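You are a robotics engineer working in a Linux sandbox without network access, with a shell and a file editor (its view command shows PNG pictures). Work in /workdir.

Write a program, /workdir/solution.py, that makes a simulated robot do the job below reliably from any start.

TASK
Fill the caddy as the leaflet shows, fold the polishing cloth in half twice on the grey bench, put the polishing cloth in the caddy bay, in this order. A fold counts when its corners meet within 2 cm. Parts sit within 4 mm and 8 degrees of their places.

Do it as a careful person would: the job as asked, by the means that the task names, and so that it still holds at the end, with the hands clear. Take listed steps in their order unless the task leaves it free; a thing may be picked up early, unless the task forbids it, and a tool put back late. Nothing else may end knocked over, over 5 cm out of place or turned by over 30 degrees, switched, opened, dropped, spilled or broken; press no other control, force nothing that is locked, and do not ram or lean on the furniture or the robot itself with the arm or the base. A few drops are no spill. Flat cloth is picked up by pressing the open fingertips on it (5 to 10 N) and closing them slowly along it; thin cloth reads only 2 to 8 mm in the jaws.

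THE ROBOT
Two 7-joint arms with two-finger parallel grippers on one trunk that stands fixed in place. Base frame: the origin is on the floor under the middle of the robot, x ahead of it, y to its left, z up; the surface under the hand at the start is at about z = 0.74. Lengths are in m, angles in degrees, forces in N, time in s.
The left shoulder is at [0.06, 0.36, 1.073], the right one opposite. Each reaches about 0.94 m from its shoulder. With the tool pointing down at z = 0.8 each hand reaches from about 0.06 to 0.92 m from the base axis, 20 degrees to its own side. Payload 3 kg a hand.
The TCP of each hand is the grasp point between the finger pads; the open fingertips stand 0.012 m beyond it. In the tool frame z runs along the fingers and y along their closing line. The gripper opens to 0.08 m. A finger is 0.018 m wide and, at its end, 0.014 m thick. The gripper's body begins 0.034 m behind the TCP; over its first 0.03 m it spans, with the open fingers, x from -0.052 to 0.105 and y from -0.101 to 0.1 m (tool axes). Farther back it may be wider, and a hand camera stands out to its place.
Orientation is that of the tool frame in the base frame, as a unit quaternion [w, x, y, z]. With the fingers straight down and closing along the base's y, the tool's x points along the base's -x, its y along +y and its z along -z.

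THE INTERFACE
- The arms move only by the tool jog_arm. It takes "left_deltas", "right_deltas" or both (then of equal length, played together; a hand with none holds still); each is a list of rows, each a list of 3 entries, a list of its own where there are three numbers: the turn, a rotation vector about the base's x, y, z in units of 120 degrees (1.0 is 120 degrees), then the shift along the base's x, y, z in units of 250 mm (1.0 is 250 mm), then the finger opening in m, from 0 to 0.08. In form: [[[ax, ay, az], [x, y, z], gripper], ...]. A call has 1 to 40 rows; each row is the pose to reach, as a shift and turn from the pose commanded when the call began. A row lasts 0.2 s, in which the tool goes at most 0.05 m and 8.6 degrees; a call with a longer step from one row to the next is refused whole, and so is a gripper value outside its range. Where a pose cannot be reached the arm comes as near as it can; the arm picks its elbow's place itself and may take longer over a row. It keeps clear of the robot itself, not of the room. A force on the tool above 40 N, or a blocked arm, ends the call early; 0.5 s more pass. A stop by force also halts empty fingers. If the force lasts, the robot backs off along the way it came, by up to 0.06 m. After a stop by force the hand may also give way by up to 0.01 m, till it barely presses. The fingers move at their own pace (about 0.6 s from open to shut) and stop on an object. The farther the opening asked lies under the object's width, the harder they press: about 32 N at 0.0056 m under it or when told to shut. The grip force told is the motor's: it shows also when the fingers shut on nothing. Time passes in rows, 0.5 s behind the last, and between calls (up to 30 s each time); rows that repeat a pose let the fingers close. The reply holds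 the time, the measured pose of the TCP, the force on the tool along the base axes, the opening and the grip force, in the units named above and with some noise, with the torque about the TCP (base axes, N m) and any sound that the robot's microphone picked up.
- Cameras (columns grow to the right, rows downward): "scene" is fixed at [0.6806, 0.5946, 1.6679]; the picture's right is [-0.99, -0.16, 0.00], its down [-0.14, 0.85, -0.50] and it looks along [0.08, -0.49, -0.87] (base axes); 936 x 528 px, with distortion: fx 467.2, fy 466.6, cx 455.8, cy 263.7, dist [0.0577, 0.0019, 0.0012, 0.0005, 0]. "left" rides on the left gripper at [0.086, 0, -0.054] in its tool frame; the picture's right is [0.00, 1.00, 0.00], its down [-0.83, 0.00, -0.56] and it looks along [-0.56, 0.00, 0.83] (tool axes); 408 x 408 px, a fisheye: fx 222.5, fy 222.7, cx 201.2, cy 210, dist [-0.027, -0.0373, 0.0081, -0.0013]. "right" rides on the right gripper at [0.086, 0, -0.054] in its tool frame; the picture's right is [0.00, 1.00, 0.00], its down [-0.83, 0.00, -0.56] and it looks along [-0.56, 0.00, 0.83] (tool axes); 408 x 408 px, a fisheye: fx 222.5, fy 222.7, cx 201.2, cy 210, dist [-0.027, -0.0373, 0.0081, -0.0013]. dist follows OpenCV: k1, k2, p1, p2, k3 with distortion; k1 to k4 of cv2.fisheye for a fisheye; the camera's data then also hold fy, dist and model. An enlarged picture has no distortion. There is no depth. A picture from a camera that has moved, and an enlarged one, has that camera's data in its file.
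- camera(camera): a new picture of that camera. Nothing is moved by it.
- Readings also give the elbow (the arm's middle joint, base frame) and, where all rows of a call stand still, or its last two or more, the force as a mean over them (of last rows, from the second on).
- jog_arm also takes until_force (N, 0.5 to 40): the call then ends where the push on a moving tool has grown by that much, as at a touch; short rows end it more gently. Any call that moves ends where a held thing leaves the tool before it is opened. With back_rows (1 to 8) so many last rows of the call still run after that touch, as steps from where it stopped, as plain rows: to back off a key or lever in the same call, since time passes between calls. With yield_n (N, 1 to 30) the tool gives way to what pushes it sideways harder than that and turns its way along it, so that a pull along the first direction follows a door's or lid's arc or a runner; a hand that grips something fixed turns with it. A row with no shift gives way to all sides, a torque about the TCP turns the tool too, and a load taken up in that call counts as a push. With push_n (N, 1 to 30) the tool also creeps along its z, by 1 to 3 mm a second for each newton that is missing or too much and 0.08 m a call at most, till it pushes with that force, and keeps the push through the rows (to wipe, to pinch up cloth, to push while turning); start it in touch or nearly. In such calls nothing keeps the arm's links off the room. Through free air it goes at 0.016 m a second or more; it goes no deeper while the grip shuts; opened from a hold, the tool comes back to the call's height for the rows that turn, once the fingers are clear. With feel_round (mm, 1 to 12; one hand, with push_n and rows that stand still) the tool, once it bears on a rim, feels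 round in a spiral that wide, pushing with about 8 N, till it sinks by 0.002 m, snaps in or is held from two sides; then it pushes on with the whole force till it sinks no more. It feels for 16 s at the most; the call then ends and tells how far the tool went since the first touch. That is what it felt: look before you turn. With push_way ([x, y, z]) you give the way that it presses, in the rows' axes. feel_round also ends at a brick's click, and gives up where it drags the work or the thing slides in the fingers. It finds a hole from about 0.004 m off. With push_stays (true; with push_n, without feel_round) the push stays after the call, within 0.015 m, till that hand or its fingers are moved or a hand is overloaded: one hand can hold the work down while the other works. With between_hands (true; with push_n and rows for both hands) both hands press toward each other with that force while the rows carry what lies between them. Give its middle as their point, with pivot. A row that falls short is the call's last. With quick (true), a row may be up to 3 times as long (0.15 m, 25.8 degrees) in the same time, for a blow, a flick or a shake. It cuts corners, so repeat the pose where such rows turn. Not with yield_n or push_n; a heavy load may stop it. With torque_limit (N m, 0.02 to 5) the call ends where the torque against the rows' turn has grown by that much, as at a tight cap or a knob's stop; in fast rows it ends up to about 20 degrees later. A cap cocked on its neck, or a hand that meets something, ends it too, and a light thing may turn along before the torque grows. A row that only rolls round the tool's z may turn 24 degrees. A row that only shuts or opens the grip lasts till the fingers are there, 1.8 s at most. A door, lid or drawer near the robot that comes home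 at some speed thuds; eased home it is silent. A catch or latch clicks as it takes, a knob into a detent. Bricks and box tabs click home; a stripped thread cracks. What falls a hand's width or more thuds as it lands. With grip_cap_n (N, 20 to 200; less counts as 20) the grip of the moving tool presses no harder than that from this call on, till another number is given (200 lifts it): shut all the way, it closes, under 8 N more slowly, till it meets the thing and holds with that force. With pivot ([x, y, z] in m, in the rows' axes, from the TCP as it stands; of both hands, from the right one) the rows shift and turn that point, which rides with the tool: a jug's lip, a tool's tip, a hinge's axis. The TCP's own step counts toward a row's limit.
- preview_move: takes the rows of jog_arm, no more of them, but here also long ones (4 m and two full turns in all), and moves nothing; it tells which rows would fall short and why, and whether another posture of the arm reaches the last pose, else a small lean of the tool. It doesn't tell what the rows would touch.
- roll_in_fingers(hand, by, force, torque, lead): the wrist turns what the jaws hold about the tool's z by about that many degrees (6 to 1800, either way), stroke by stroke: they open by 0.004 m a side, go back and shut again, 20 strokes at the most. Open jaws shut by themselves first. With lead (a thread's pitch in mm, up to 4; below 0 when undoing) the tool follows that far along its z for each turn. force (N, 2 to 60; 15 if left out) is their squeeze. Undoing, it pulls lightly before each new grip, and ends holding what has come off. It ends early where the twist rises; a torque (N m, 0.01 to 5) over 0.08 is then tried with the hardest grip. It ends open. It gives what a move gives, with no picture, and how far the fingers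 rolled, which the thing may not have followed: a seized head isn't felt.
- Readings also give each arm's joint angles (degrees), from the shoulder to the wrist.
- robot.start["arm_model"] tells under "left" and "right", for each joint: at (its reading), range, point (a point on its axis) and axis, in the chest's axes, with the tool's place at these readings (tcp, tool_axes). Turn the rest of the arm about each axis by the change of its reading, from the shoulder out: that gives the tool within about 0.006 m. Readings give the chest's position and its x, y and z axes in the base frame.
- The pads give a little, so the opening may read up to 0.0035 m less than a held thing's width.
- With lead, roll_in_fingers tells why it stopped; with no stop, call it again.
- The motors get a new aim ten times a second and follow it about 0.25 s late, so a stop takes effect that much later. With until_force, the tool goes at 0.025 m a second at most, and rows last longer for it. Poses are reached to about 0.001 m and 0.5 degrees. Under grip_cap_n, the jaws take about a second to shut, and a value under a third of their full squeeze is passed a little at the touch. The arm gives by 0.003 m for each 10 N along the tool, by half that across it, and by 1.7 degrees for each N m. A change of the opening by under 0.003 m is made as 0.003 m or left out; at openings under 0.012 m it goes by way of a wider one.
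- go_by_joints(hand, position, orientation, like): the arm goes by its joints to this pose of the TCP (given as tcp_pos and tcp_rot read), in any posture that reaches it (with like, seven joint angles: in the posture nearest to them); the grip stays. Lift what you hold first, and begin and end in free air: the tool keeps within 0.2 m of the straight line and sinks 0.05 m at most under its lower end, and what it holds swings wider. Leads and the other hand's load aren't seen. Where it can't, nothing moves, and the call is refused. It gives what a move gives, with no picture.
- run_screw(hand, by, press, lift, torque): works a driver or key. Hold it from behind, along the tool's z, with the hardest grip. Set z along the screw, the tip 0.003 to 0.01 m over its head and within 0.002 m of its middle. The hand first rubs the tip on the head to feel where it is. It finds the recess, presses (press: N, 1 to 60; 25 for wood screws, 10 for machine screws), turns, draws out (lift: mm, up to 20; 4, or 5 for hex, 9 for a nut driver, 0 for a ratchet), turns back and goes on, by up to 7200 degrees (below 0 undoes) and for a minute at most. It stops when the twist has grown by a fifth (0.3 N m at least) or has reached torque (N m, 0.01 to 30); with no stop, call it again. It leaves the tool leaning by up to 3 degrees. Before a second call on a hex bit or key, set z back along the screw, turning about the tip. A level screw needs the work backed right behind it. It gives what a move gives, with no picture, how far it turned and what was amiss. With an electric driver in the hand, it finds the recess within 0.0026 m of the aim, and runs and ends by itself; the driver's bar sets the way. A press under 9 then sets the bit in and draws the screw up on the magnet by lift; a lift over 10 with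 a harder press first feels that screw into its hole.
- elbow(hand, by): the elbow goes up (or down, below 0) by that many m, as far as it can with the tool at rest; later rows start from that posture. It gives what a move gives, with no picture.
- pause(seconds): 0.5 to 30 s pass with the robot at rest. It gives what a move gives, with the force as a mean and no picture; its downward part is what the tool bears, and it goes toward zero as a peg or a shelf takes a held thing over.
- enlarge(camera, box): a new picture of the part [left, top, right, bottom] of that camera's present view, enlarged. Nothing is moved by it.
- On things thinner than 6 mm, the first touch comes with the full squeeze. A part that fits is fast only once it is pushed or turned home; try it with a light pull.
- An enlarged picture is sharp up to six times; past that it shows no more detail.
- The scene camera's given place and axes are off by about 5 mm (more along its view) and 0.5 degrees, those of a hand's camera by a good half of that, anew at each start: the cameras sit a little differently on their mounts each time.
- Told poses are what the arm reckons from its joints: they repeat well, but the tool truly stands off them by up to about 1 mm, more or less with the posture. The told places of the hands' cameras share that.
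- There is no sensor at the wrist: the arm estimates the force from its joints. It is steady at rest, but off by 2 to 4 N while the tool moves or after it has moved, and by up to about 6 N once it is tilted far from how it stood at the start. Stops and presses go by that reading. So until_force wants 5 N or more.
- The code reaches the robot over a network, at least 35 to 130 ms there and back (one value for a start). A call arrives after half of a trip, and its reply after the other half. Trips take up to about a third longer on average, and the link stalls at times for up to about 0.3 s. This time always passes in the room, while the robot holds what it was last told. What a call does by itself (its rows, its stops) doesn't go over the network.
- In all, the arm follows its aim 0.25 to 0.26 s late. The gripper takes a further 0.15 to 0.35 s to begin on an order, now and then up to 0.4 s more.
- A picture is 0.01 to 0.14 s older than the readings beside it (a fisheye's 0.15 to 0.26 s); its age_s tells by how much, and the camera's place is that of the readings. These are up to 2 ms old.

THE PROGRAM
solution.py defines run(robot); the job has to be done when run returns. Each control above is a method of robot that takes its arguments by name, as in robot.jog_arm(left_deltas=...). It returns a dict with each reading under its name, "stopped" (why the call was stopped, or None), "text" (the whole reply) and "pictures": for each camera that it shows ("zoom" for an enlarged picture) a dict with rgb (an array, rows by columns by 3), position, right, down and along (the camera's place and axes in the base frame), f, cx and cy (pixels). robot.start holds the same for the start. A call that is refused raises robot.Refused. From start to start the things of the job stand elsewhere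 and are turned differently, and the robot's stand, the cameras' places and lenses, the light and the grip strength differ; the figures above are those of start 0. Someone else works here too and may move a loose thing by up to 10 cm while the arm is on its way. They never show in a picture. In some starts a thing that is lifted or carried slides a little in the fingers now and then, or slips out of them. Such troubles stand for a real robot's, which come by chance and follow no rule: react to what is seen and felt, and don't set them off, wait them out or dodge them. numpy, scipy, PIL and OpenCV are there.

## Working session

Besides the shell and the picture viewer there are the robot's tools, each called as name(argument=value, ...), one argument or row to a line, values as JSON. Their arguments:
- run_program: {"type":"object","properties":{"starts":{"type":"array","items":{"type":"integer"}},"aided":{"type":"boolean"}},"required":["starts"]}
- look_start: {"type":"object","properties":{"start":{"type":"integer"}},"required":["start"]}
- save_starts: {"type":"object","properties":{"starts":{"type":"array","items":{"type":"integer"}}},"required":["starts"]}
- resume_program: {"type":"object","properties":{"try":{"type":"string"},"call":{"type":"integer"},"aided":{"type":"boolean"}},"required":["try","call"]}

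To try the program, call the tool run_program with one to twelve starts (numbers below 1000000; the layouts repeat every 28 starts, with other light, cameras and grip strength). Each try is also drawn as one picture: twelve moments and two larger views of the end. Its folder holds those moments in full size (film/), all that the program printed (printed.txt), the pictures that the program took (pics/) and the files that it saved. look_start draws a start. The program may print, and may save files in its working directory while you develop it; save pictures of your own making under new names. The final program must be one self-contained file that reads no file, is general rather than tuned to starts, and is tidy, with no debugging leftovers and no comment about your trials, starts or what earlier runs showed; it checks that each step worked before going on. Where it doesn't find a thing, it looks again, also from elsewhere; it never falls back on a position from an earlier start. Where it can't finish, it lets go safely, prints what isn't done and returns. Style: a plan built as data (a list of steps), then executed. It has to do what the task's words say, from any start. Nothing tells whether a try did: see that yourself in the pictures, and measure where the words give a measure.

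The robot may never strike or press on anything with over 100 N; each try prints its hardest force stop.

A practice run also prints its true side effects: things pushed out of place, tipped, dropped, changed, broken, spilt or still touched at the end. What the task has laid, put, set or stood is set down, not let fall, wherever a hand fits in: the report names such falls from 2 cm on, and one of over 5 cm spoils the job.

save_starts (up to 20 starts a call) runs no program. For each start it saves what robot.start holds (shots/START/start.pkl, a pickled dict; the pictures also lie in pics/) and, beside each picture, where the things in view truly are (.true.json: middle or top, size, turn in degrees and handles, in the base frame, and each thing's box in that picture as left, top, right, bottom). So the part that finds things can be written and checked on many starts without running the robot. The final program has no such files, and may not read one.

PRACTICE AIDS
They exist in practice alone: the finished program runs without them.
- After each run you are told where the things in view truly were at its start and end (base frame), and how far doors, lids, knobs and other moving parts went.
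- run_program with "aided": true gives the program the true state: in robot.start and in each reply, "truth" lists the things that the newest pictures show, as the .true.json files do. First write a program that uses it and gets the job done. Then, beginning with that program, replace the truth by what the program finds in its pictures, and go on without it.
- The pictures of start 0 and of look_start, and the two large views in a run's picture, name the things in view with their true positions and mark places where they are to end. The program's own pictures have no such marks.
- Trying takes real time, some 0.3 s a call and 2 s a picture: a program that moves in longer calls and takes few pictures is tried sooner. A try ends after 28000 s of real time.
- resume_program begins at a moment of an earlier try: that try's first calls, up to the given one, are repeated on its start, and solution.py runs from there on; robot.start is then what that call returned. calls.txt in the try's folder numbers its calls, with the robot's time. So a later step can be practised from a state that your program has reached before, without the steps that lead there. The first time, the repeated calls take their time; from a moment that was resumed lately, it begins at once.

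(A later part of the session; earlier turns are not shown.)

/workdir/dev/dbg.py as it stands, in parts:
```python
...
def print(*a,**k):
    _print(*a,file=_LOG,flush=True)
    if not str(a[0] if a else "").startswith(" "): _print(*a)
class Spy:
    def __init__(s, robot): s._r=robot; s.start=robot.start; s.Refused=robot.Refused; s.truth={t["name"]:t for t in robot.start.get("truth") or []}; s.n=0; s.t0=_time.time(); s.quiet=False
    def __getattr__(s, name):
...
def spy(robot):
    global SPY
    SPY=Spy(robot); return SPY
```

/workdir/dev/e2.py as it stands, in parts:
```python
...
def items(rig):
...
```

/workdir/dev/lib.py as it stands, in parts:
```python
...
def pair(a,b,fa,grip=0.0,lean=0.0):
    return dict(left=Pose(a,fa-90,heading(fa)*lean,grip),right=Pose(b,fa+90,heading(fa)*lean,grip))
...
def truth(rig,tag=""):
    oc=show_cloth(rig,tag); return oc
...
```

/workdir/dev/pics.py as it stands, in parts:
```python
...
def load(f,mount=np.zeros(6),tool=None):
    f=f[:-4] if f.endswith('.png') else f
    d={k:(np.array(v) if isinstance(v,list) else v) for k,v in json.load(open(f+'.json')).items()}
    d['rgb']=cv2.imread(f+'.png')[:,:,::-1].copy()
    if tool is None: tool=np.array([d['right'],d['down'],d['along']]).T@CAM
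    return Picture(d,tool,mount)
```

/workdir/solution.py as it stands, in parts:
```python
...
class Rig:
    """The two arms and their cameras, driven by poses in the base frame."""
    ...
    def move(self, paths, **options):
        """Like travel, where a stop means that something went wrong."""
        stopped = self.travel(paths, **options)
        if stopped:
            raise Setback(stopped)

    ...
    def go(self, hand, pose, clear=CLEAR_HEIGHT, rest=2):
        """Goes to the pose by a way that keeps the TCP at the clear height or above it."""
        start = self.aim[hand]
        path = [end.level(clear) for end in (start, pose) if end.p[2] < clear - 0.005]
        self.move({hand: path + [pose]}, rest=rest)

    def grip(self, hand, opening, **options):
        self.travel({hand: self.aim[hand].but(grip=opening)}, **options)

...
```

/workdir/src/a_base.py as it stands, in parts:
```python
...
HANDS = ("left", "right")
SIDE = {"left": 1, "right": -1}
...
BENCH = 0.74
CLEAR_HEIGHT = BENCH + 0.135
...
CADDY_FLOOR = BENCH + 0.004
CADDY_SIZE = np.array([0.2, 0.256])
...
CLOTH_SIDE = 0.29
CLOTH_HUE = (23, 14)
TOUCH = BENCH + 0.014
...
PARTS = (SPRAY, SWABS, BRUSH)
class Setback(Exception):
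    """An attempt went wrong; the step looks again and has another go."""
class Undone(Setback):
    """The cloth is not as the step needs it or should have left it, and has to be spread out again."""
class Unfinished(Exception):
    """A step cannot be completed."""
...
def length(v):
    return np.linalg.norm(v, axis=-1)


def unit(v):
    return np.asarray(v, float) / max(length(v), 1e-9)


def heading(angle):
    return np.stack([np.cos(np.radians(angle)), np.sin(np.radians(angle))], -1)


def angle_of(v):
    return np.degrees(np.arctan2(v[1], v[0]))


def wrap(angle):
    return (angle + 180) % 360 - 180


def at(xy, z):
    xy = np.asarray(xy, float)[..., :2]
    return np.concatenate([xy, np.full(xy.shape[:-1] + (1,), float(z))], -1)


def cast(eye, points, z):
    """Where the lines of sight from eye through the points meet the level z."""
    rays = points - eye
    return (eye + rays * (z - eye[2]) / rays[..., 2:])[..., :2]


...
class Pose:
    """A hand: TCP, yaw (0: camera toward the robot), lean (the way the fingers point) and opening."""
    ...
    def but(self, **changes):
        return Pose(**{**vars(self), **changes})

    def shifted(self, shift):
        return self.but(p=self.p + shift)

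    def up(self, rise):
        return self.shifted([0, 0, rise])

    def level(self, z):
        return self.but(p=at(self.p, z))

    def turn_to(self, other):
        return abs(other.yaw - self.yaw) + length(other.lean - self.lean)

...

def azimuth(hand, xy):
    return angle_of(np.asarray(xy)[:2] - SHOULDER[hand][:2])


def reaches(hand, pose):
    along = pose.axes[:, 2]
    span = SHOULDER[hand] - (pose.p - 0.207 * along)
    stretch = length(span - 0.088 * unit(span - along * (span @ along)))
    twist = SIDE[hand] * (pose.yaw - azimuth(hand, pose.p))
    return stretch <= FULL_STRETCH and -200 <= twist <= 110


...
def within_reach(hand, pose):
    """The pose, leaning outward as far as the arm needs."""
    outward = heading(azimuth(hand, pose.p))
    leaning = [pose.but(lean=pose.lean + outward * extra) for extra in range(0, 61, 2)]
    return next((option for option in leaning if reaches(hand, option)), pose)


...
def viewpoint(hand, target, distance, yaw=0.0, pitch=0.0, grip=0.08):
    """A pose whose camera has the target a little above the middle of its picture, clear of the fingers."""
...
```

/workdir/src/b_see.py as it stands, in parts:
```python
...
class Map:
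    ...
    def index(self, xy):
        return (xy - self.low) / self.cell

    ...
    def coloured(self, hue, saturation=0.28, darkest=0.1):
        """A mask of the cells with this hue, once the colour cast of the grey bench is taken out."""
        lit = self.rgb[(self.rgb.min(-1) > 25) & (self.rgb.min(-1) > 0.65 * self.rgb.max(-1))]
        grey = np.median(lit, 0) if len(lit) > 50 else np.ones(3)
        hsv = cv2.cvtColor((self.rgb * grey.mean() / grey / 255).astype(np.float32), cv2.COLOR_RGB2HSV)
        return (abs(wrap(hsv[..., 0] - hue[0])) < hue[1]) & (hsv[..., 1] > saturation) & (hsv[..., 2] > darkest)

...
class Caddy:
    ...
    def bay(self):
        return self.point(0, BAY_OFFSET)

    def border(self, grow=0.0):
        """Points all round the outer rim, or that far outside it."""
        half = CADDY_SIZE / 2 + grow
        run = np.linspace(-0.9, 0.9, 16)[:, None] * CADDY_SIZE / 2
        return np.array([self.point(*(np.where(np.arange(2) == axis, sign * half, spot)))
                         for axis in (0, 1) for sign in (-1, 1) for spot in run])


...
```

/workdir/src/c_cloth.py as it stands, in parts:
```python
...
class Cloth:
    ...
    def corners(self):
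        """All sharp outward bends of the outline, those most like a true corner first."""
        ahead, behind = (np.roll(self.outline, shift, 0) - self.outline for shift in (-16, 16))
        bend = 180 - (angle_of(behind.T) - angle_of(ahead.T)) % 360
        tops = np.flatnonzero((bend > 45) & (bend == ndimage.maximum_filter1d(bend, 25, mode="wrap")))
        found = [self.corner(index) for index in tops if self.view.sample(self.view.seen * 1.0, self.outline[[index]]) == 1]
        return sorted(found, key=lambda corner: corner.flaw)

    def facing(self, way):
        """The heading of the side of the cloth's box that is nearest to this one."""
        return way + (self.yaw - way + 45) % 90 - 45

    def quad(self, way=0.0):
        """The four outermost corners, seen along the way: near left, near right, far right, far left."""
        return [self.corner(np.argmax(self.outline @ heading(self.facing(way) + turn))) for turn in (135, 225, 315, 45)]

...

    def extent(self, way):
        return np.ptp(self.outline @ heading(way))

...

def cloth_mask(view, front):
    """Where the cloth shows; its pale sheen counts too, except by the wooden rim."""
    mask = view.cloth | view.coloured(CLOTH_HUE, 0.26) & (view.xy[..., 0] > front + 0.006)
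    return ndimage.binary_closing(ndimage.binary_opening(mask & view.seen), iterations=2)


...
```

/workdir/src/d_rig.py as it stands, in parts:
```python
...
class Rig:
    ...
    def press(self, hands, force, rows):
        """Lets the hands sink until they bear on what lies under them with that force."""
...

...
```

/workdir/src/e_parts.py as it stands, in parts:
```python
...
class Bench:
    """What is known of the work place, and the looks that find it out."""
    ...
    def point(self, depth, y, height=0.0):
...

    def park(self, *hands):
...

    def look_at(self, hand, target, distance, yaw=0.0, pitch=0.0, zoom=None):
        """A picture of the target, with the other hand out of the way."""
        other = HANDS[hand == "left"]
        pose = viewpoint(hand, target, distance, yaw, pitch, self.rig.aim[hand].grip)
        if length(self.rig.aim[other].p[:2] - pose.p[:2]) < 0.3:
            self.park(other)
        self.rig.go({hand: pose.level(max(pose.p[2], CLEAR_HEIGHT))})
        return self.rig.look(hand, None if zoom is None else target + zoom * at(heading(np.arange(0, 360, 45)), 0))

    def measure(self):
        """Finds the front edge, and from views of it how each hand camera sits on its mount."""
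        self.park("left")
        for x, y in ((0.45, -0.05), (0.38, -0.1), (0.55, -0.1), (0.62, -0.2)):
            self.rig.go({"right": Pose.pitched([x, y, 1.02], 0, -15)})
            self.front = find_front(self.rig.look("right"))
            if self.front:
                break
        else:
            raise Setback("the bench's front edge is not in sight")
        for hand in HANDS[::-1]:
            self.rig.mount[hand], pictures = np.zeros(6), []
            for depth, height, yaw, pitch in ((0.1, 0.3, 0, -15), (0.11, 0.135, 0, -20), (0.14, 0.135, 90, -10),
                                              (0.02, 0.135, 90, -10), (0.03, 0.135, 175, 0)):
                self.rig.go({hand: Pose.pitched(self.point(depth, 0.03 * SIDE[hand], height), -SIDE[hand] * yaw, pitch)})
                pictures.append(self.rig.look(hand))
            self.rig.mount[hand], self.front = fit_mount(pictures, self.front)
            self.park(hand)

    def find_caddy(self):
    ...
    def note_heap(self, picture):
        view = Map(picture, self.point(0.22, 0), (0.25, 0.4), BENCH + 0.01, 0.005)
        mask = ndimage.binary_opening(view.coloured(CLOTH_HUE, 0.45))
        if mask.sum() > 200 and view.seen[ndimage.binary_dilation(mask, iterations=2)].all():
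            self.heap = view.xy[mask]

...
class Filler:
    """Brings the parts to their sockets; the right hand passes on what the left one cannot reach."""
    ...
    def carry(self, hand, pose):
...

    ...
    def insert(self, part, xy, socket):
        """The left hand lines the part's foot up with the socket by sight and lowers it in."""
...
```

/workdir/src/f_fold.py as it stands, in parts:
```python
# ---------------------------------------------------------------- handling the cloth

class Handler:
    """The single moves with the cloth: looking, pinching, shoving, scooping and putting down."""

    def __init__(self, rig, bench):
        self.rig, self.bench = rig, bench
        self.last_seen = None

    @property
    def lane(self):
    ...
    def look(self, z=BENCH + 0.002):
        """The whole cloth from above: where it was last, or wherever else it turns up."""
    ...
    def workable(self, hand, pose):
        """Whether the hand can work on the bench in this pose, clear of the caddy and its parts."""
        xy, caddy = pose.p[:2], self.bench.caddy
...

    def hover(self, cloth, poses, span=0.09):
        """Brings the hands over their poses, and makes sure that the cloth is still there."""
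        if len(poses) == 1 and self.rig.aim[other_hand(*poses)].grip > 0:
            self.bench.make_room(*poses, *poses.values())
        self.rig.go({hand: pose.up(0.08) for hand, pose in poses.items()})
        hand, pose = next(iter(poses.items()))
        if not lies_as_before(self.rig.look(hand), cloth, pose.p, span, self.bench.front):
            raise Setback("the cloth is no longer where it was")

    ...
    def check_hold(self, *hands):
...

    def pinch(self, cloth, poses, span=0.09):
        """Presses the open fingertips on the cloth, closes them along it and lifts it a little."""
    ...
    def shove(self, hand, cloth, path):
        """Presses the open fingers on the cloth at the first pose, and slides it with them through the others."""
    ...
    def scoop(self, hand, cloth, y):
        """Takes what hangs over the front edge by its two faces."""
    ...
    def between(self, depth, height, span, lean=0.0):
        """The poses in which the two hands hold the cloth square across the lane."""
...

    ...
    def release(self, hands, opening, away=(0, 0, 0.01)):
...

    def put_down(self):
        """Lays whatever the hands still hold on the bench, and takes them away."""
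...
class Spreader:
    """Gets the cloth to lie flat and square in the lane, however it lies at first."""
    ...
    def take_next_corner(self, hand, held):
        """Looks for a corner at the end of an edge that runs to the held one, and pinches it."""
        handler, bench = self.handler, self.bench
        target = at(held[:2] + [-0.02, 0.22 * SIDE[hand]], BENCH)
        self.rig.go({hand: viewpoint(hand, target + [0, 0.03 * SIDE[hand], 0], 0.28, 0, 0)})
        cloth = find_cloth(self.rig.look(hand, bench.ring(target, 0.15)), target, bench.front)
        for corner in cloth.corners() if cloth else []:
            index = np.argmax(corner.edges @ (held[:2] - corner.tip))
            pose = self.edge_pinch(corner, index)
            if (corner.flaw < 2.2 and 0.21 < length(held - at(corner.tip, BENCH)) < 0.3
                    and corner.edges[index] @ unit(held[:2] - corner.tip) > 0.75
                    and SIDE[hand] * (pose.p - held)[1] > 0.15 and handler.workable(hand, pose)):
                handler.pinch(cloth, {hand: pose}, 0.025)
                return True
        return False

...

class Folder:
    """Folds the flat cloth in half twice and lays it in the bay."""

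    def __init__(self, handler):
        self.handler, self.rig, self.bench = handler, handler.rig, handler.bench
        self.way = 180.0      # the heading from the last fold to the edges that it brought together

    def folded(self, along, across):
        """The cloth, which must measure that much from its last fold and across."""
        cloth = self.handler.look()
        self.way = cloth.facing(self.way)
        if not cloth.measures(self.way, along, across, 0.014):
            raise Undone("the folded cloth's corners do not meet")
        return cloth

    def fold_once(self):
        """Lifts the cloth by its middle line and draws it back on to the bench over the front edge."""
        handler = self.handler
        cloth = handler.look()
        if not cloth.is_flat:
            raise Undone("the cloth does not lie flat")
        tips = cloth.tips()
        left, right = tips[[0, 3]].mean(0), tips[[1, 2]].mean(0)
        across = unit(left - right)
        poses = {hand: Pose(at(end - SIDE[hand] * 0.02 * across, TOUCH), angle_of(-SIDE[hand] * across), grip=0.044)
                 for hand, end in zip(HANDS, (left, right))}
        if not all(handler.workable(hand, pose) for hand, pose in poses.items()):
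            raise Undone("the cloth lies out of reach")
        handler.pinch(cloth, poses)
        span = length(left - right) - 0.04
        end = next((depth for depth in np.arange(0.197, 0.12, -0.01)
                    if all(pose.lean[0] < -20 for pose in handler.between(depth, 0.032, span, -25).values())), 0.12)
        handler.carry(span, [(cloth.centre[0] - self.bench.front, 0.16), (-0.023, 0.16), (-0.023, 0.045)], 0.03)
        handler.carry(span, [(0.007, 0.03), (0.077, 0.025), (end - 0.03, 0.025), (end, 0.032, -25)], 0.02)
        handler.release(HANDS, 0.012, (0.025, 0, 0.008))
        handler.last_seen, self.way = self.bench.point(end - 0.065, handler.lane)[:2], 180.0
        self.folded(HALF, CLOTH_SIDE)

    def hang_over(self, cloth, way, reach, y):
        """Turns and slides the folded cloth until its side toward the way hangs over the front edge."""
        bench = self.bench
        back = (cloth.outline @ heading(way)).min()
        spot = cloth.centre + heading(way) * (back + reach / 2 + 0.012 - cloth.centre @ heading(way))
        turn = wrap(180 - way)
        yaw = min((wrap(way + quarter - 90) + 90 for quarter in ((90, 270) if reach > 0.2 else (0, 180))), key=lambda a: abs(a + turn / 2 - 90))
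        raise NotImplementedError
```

```bash
cd /workdir; python3 - <<'E'
s=open('src/f_fold.py').read()
a=s.index("class Folder:")
s=s[:a]+'''class Folder:
    """Folds the flat cloth in half twice and lays it in the bay."""

    def __init__(self, handler):
        self.handler, self.rig, self.bench = handler, handler.rig, handler.bench
        self.way = 0.0                        # the heading of the side that is to be taken next
        self.size = np.full(2, CLOTH_SIDE)    # along that heading and across it

    def look_at_fold(self):
        """The folded cloth, which must still have its size."""
        cloth = self.handler.look()
        self.way = cloth.facing(self.way)
        hangs = cloth.outline[:, 0].min() < self.bench.front
        if abs(cloth.sides(self.way) - self.size[[1, 0, 1, 0]]).max() > (0.03 if hangs else 0.014):
            raise Undone("the folded cloth's corners do not meet")
        return cloth

    def note_fold(self, way, size):
        self.way, self.size = way, np.array(size)
        self.size = self.look_at_fold().sides(self.way).reshape(2, 2).mean(0)[::-1]

    def fold_once(self):
        """Lifts the cloth by its middle line and draws it back on to the bench over the front edge."""
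        handler = self.handler
        cloth = handler.look()
        if not cloth.is_flat:
            raise Undone("the cloth does not lie flat")
        tips = cloth.tips()
        left, right = tips[[0, 3]].mean(0), tips[[1, 2]].mean(0)
        across = unit(left - right)
        poses = {hand: Pose(at(end - SIDE[hand] * 0.02 * across, TOUCH), angle_of(-SIDE[hand] * across), grip=0.044)
                 for hand, end in zip(HANDS, (left, right))}
        if not all(handler.workable(hand, pose) for hand, pose in poses.items()):
            raise Undone("the cloth lies out of reach")
        handler.pinch(cloth, poses)
        span = length(left - right) - 0.04
        end = next((depth for depth in np.arange(0.197, 0.155, -0.01)
                    if all(pose.lean[0] < -20 for pose in handler.between(depth, 0.032, span, -25).values())), 0.157)
        handler.carry(span, [(cloth.centre[0] - self.bench.front, 0.16), (-0.023, 0.16), (-0.023, 0.045)], 0.03)
        handler.carry(span, [(0.007, 0.03), (0.077, 0.025), (end - 0.03, 0.025), (end, 0.032, -25)], 0.02)
        handler.release(HANDS, 0.012, (0.025, 0, 0.008))
        handler.last_seen = self.bench.point(end - 0.065, handler.lane)[:2]
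        self.note_fold(270, (CLOTH_SIDE, CLOTH_SIDE / 2))

    def hang_over(self, lead, yaw, y):
        """Turns and slides the cloth, pressing that far behind the side to be taken, till this hangs over the edge."""
        for _ in range(4):
            cloth = self.look_at_fold()
            back = cloth.tips(self.way)[:2].mean(0)
            turn = 180 - self.way
            if abs(turn) < 3 and abs(back[0] - self.size[0] + OVERHANG - self.bench.front) < 0.005 and abs(back[1] - y) < 0.03:
                return cloth, back
            end = Pose(at(self.bench.point(lead - OVERHANG, y), TOUCH), yaw)
            start = Pose(at(back + heading(self.way) * (self.size[0] - lead), TOUCH), yaw - turn)
            turned = [end.shifted([0.05, 0, 0])] if abs(turn) > 20 else []
            self.handler.shove("right", cloth, [start, *turned, end])
            self.way = 180.0
        raise Setback("the cloth does not come to hang over the edge")

    def fold_again(self):
        """Takes one end of the strip and lays it on the other."""
        handler, rig, bench = self.handler, self.rig, self.bench
        cloth, far = self.hang_over(0.145, 90, np.interp(bench.front, [0.33, 0.53], [-0.1, -0.2]))
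        margin = self.size[0] - (far[0] - bench.front)
        y = far[1] + np.tan(np.radians(self.way)) * (bench.front - far[0])
        held = handler.scoop("right", cloth, y)

        def arc(end):
            return [held.but(p=at(end + [x, 0], BENCH + height), lean=(lean, 0)) for x, height, lean in FOLD_ARC]

        drag = next((shift for shift in np.arange(0, 0.1, 0.01)
                     if all(reaches("right", pose) for pose in arc(far - [shift + 0.015, 0]))), 0.1)
        far = far - [drag, 0]
        rig.move({"right": [held.shifted([-drag, 0, 0.005]), *arc(far - [0.02, 0])[:3]]}, step=0.02, rest=2)
        handler.check_hold("right")
        strip = find_cloth(rig.look("right"), far, bench.front)
        if strip is None or length(strip.tips()[2:].mean(0) - far) > 0.03:
            raise Undone("the strip's far end is not where it should be")
        far = strip.tips()[2:].mean(0)
        rig.move({"right": [within_reach("right", pose) for pose in arc(far + [-margin, 0.005])[3:]]}, step=0.018)
        handler.check_hold("right")
        handler.release(["right"], 0.016, (0.015, 0, 0.02))
        handler.last_seen = far - [0.07, 0]
        self.note_fold(0, (CLOTH_SIDE / 2, CLOTH_SIDE / 2))

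    def crease(self):
        """Presses the second fold flat, so that it does not spring open."""
        cloth = self.look_at_fold()
        spine = cloth.tips(self.way)[:2].mean(0) + 0.012 * heading(self.way)
        pose = Pose(at(spine, TOUCH + 0.006), self.way)
        self.handler.hover(cloth, {"right": pose})
        self.rig.move({"right": pose}, step=0.02)
        self.rig.press(["right"], 10, 6)
        self.rig.move({"right": self.rig.aim["right"].up(0.06)}, rest=2)

    def way_into(self, caddy):
        """The poses that trail the hanging packet into the bay, the same side up as it lay."""
        options = []
        for turn, aside in ((0, 0.0), (90, 0.0), (-90, 0.01)):
            yaw = wrap(caddy.yaw + turn + 45) - 45
            trail = heading(yaw - 90)
            path = [Pose(at(caddy.bay + trail * along + heading(yaw) * (OFF_MIDDLE + aside), BENCH + height), yaw,
                         -trail * lean, 0) for along, height, lean in BAY_ARC]
            leaning = [within_reach("left", pose) for pose in path]
            if all(reaches("left", pose) for pose in leaning):
                options.append((leaning[-1].turn_to(path[-1]) + 600 * aside + abs(yaw + 90) / 100, leaning))
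        if not options:
            raise Unfinished("the bay is out of reach")
        return min(options, key=lambda option: option[0])[1]

    def stow(self):
        """Takes the packet by its loose edges and lays it in the bay."""
        handler, rig, bench = self.handler, self.rig, self.bench
        path = self.way_into(bench.find_caddy())
        cloth, far = self.hang_over(0.059, 180, handler.lane + 0.01)
        held = handler.scoop("left", cloth, far[1] - OFF_MIDDLE)
        rig.move({"left": [held.but(p=bench.point(depth, held.p[1], height), lean=(lean, 0))
                           for depth, height, lean in ((0.007, 0.08, 25), (0.057, 0.185, 0))]}, step=0.025)
        rig.move({"left": [rig.aim["left"].level(BENCH + 0.26), within_reach("left", path[0].level(BENCH + 0.26))]},
                 step=0.03, turn=6, rest=2)
        rig.move({"left": path}, step=0.018)
        handler.check_hold("left")
        handler.release(["left"], 0.02, at(0.012 * heading(path[-1].yaw - 90), 0.025))
        handler.last_seen = bench.caddy.bay
        packet = handler.look(CADDY_FLOOR + 0.004)
        print("   packet", packet.sides(bench.caddy.yaw).round(3), (packet.centre - bench.caddy.bay).round(3))


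'''
s=s.replace("# ---------------------------------------------------------------- handling the cloth\n","""# ---------------------------------------------------------------- handling the cloth

OVERHANG = 0.021
OFF_MIDDLE = 0.018
# The stations of the hand: place along its way, height and lean.
FOLD_ARC = ((-0.238, 0.06, 35), (-0.178, 0.115, 15), (-0.128, 0.135, -5), (-0.078, 0.11, -25), (-0.028, 0.06, -35),
            (-0.001, 0.028, -25))
BAY_ARC = ((-0.06, 0.185, 0), (-0.065, 0.155, 0), (-0.04, 0.115, 15), (0.02, 0.06, 20), (0.055, 0.03, 20))

""")
s=s.replace('''        if len(poses) == 1 and self.rig.aim[other_hand(*poses)].grip > 0:
            self.bench.make_room(*poses, *poses.values())
''','''        if len(poses) == 1:
            self.bench.make_room(*poses, *poses.values())
''')
s=s.replace("bench.ring(target, 0.15)","ring(target, 0.15)")
open('src/f_fold.py','w').write(s)

s=open('src/c_cloth.py').read()
a=s.index("    def extent(self"); b=s.index("def cloth_mask")
s=s[:a]+'''    def sides(self, way=0.0):
        """The lengths of the near, right, far and left side."""
        tips = self.tips(way)
        return length(tips - np.roll(tips, -1, 0))

    @property
    def is_flat(self):
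        return self.area > 0.94 * CLOTH_SIDE ** 2 and (abs(self.sides() - CLOTH_SIDE) < 0.012).all()

    @property
    def skew(self):
        """By how much the diagonal from the near left corner is the longer one."""
        tips = self.tips()
        return length(tips[0] - tips[2]) - length(tips[1] - tips[3])


'''+s[b:]
open('src/c_cloth.py','w').write(s)

s=open('src/a_base.py').read()
s=s.replace('''def cast(''','''def ring(centre, radius):
    return centre + radius * at(heading(np.arange(0, 360, 45)), 0)


def cast(''').replace('''def azimuth(''','''def other_hand(hand):
    return HANDS[hand == "left"]


def azimuth(''')
open('src/a_base.py','w').write(s)

s=open('src/b_see.py').read()
s=s.replace('''    def border(self''','''    def covers(self, xy, margin):
        return (abs(heading([self.yaw, self.yaw + 90]) @ (xy - self.centre)) < CADDY_SIZE / 2 + margin).all()

    def border(self''')
open('src/b_see.py','w').write(s)

s=open('src/e_parts.py').read()
a=s.index("    def look_at("); b=s.index("    def measure(")
s=s[:a]+'''    def make_room(self, hand, pose):
        """Parks the other hand if it is empty and in the way."""
        other = other_hand(hand)
        if self.rig.aim[other].grip > 0 and length(self.rig.aim[other].p[:2] - pose.p[:2]) < 0.3:
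            self.park(other)

    def look_at(self, hand, target, distance, yaw=0.0, pitch=0.0, zoom=None):
        """A picture of the target, enlarged to the given radius around it, if any."""
        pose = viewpoint(hand, target, distance, yaw, pitch, self.rig.aim[hand].grip)
        self.make_room(hand, pose)
        self.rig.go({hand: pose.level(max(pose.p[2], CLEAR_HEIGHT))})
        return self.rig.look(hand, None if zoom is None else ring(target, zoom))

'''+s[b:]
s=s.replace("mask = ndimage.binary_opening(view.coloured(CLOTH_HUE, 0.45))","mask = ndimage.binary_opening(view.cloth)")
open('src/e_parts.py','w').write(s)
E
cat >> dev/dbg.py <<'E'
import os as _os
_CL=[0]
def _truth():
    t=SPY.truth.get("polishing cloth")
    if not t: return None,""
    oc=np.array(t["own_corners"]); d=length(oc[:,None]-oc[None]); pair=lambda a,b,c,e: round(1000*max(d[a,b],d[c,e]))
    return oc,f"TRUE {(oc*1000).round().astype(int).tolist()} top {t['top_z']} sides {(1000*length(oc-np.roll(oc,-1,0))).round().astype(int).tolist()} diag {round(1000*d[0,2])},{round(1000*d[1,3])} fold1 {min(pair(0,1,2,3),pair(0,3,1,2))} worst {round(1000*d.max())}"
def _draw(c,truth,half=0.22):
    v=c.view; im=np.ascontiguousarray(np.clip(v.rgb*1.2,0,255)[...,::-1].astype(np.uint8)); im[~v.seen]//=2
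    P=lambda xy: tuple(int(round(a)) for a in v.index(np.asarray(xy)[:2])[::-1])
    for p in c.outline[::4]: im[P(p)[::-1]]=(0,255,0)
    for k in c.corners():
        for e in k.edges: cv2.line(im,P(k.tip),P(k.tip+e*0.02),(255,255,0),1)
        cv2.putText(im,f"{k.flaw:.1f}",P(k.tip-(k.edges.sum(0))*0.014),0,0.5,(0,255,255),1)
    for t in (truth if truth is not None else []): cv2.circle(im,P(t),4,(255,0,255),1)
    cx,cy=P(c.centre); n=int(half/v.cell)
    return np.pad(im,((n,n),(n,n),(0,0)))[cy:cy+2*n,cx:cx+2*n]
_fc=find_cloth
def find_cloth(picture,*a,**k):
    c=_fc(picture,*a,**k); oc,txt=_truth()
    if c is None: print("   > cloth None",txt); return c
    cv2.imwrite(f"c{SPY.n+SPY.base:03d}.png",_draw(c,oc))
    print(f"   > cloth c{SPY.n+SPY.base:03d} whole {c.whole} area {c.area:.4f} tips {(c.tips()*1000).round().astype(int).tolist()} sides {(c.sides()*1000).round().astype(int).tolist()} flaw {[round(float(k.flaw),1) for k in c.quad()]} skew {c.skew*1000:.0f}\n        ",txt)
    return c
def _trace(cls,*names):
    for name in names:
        def wrapd(f,name=name):
            def g(*a,**k):
                print(f"== {name} at call {SPY.n+SPY.base} real {_time.time()-SPY.t0:.0f}",*[x.name for x in a if isinstance(x,Part)]); save_state()
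                return f(*a,**k)
            return g
        setattr(cls,name,wrapd(getattr(cls,name)))
STATE={}
def save_state():
    if not STATE: return
    b,r=STATE["bench"],STATE["rig"]
    d=dict(front=b.front,mount=r.mount,caddy=b.caddy and (b.caddy.centre,b.caddy.yaw),aim={h:vars(p) for h,p in r.aim.items()},
           last_seen=STATE["handler"].last_seen,way=STATE["folder"].way,size=STATE["folder"].size,heap=b.heap,standing={p.name:v for p,v in b.standing.items()})
    STATE.setdefault("all",{})[SPY.n+SPY.base]=d; _pickle.dump(STATE["all"],open("state.pkl","wb"))
def make(robot):
    rig=Rig(spy(robot)); bench=Bench(rig); handler=Handler(rig,bench)
    STATE.update(rig=rig,bench=bench,handler=handler,spreader=Spreader(handler),folder=Folder(handler),filler=Filler(rig,bench))
    return [STATE[k] for k in ("rig","bench","filler","handler","spreader","folder")]
def restore(d,call):
    b,r=STATE["bench"],STATE["rig"]; SPY.base=call
    b.front=d["front"]; r.mount=d["mount"]; b.caddy=d["caddy"] and Caddy(*d["caddy"]); r.aim={h:Pose(**v) for h,v in d["aim"].items()}; b.heap=d["heap"]
    b.standing={p:d["standing"][p.name] for p in PARTS if p.name in d["standing"]}
    STATE["handler"].last_seen=d["last_seen"]; STATE["folder"].way=d["way"]; STATE["folder"].size=d["size"]
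_trace(Spreader,"spread","peel","draw_in","relay","square_up","fetch","take_next_corner","lay_away","lay_toward")
_trace(Folder,"fold_once","fold_again","crease","stow"); _trace(Handler,"scoop","put_down"); _trace(Filler,"seat")
E
sed -i 's/s.n=0; s.t0/s.n=0; s.base=0; s.t0/; s/#{s.n} /#{s.n+s.base} /g' dev/dbg.py
cat > dev/t4.py <<'E'
def run(robot):
    rig,bench,filler,handler,spreader,folder=make(robot)
    bench.measure()
    steps=[partial(filler.seat,p) for p in PARTS]+[spreader.spread,folder.fold_once,folder.fold_again,folder.crease,folder.stow]
    for k,step in enumerate(steps):
        for attempt in range(3):
            try: step(); break
            except Undone as e: print("UNDONE",e); handler.put_down(); handler.look(); return
            except Setback as e:
                print("SETBACK",e)
                if k>2: handler.put_down()
                else:
                    for h in HANDS: rig.look(h); rig.grip(h,0.07); bench.park(h)
            except Unfinished as e: print("UNFINISHED",e); break
    bench.park(*HANDS); rig.robot.camera(camera="scene"); print(_truth()[1])
E
dev/mk.sh dev/dbg.py dev/t4.py; python3 - <<'E'
import sys; sys.path.insert(0,'/workdir')
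import os; os.chdir('/tmp')
from solution import *
import pickle
class R: pass
for st,F,c,psi in ((15,0.5314,(0.854,0.251),-9),(0,0.5314,(0.741,0.37),-88),(1,0.4814,(0.838,0.248),18),(4,0.4314,(0.783,0.377),89),(6,0.4314,(0.758,0.331),2),(13,0.4314,(0.762,0.316),-174),(3,0.3314,(0.667,0.325),168),(22,0.2814,(0.601,0.253),5),(14,0.3314,(0.676,0.477),87)):
    r=R(); r.start=pickle.load(open('/workdir/shots/0/start.pkl','rb'))
    rig=Rig(r); b=Bench(rig); b.front=F; b.caddy=Caddy(np.array(c),psi); h=Handler(rig,b); f=Folder(h)
    P=lambda d:[(p.lean.round().tolist(),round(p.p[2]-BENCH,3)) for p in d.values()]
    print(st,'lane',round(h.lane,3),'away',P(h.between(0.32,0.018,0.25)),'far',P(h.between(np.clip(0.55-F,0.065,0.107)+0.26,0.31,0.25)),'f1',P(h.between(0.157,0.032,0.25,-25)))
    y=np.interp(F,[0.33,0.53],[-0.1,-0.2]); far=np.array([F+0.274,y]); held=Pose([0,0,0],90)
    arc=lambda end:[held.but(p=at(end + [x, 0], BENCH + height), lean=(lean, 0)) for x, height, lean in FOLD_ARC]
    print('    drag',next((s for s in np.arange(0,0.2,0.01) if all(reaches("right",p) for p in arc(far-[s+0.015,0]))),None),'bay',[(round(p.yaw),p.lean.round().tolist()) for p in f.way_into(b.caddy)])
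E
```

```text
15 lane -0.07 away [([24.0, -9.0], np.float64(0.033)), ([10.0, 2.0], np.float64(0.018))] far [([24.0, -9.0], np.float64(0.31)), ([14.0, 3.0], np.float64(0.31))] f1 [([-23.0, -1.0], np.float64(0.032)), ([-25.0, 0.0], np.float64(0.032))]
0 lane -0.04 away [([21.0, -7.0], np.float64(0.023)), ([12.0, 3.0], np.float64(0.018))] far [([21.0, -7.0], np.float64(0.31)), ([16.0, 4.0], np.float64(0.31))] f1 [([-25.0, 0.0], np.float64(0.032)), ([-25.0, 0.0], np.float64(0.032))]
1 lane -0.082 away [([9.0, -4.0], np.float64(0.018)), ([0.0, 0.0], np.float64(0.018))] far [([13.0, -5.0], np.float64(0.31)), ([2.0, 0.0], np.float64(0.31))] f1 [([-25.0, 0.0], np.float64(0.032)), ([-25.0, 0.0], np.float64(0.032))]
4 lane -0.04 away [([0.0, 0.0], np.float64(0.018)), ([0.0, 0.0], np.float64(0.018))] far [([7.0, -3.0], np.float64(0.31)), ([2.0, 1.0], np.float64(0.31))] f1 [([-25.0, 0.0], np.float64(0.032)), ([-25.0, 0.0], np.float64(0.032))]
6 lane -0.04 away [([0.0, 0.0], np.float64(0.018)), ([0.0, 0.0], np.float64(0.018))] far [([7.0, -3.0], np.float64(0.31)), ([2.0, 1.0], np.float64(0.31))] f1 [([-25.0, 0.0], np.float64(0.032)), ([-25.0, 0.0], np.float64(0.032))]
13 lane -0.079 away [([0.0, 0.0], np.float64(0.018)), ([0.0, 0.0], np.float64(0.018))] far [([9.0, -4.0], np.float64(0.31)), ([0.0, 0.0], np.float64(0.31))] f1 [([-25.0, 0.0], np.float64(0.032)), ([-25.0, 0.0], np.float64(0.032))]
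3 lane -0.074 away [([0.0, 0.0], np.float64(0.018)), ([0.0, 0.0], np.float64(0.018))] far [([0.0, 0.0], np.float64(0.31)), ([0.0, 0.0], np.float64(0.31))] f1 [([-25.0, 0.0], np.float64(0.032)), ([-25.0, 0.0], np.float64(0.032))]
22 lane -0.062 away [([0.0, 0.0], np.float64(0.018)), ([0.0, 0.0], np.float64(0.018))] far [([0.0, 0.0], np.float64(0.31)), ([0.0, 0.0], np.float64(0.31))] f1 [([-25.0, 0.0], np.float64(0.032)), ([-25.0, 0.0], np.float64(0.032))]
14 lane -0.04 away [([0.0, 0.0], np.float64(0.018)), ([0.0, 0.0], np.float64(0.018))] far [([0.0, 0.0], np.float64(0.31)), ([0.0, 0.0], np.float64(0.31))] f1 [([-25.0, 0.0], np.float64(0.032)), ([-25.0, 0.0], np.float64(0.032))]
```

```bash
cd /workdir; grep drag /tmp/log.txt | cut -c1-200
```

```text
    drag 0.07 bay [(-99, [24.0, -5.0]), (-99, [25.0, -5.0]), (-99, [17.0, -3.0]), (-99, [20.0, -3.0]), (-99, [20.0, -3.0])]
    drag 0.07 bay [(-88, [0.0, 0.0]), (-88, [0.0, 0.0]), (-88, [15.0, 1.0]), (-88, [20.0, 1.0]), (-88, [20.0, 1.0])]
    drag 0.03 bay [(-72, [26.0, -4.0]), (-72, [28.0, -5.0]), (-72, [20.0, 4.0]), (-72, [19.0, 6.0]), (-72, [19.0, 6.0])]
    drag 0.0 bay [(-181, [0.0, -0.0]), (-181, [0.0, -0.0]), (-181, [-0.0, -15.0]), (-181, [-0.0, -20.0]), (-181, [-0.0, -20.0])]
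    drag 0.0 bay [(2, [0.0, 0.0]), (2, [0.0, 0.0]), (2, [-1.0, 15.0]), (2, [-1.0, 20.0]), (2, [-1.0, 20.0])]
    drag 0.0 bay [(-84, [0.0, 0.0]), (-84, [0.0, 0.0]), (-84, [15.0, 2.0]), (-84, [20.0, 2.0]), (-84, [20.0, 2.0])]
    drag 0.0 bay [(-102, [0.0, -0.0]), (-102, [0.0, -0.0]), (-102, [15.0, -3.0]), (-102, [20.0, -4.0]), (-102, [20.0, -4.0])]
    drag 0.0 bay [(5, [0.0, 0.0]), (5, [0.0, 0.0]), (5, [-1.0, 15.0]), (5, [-2.0, 20.0]), (5, [-2.0, 20.0])]
    drag 0.0 bay [(-183, [0.0, 0.0]), (-183, [0.0, 0.0]), (-183, [-1.0, -15.0]), (-183, [-1.0, -20.0]), (-183, [-1.0, -20.0])]
```

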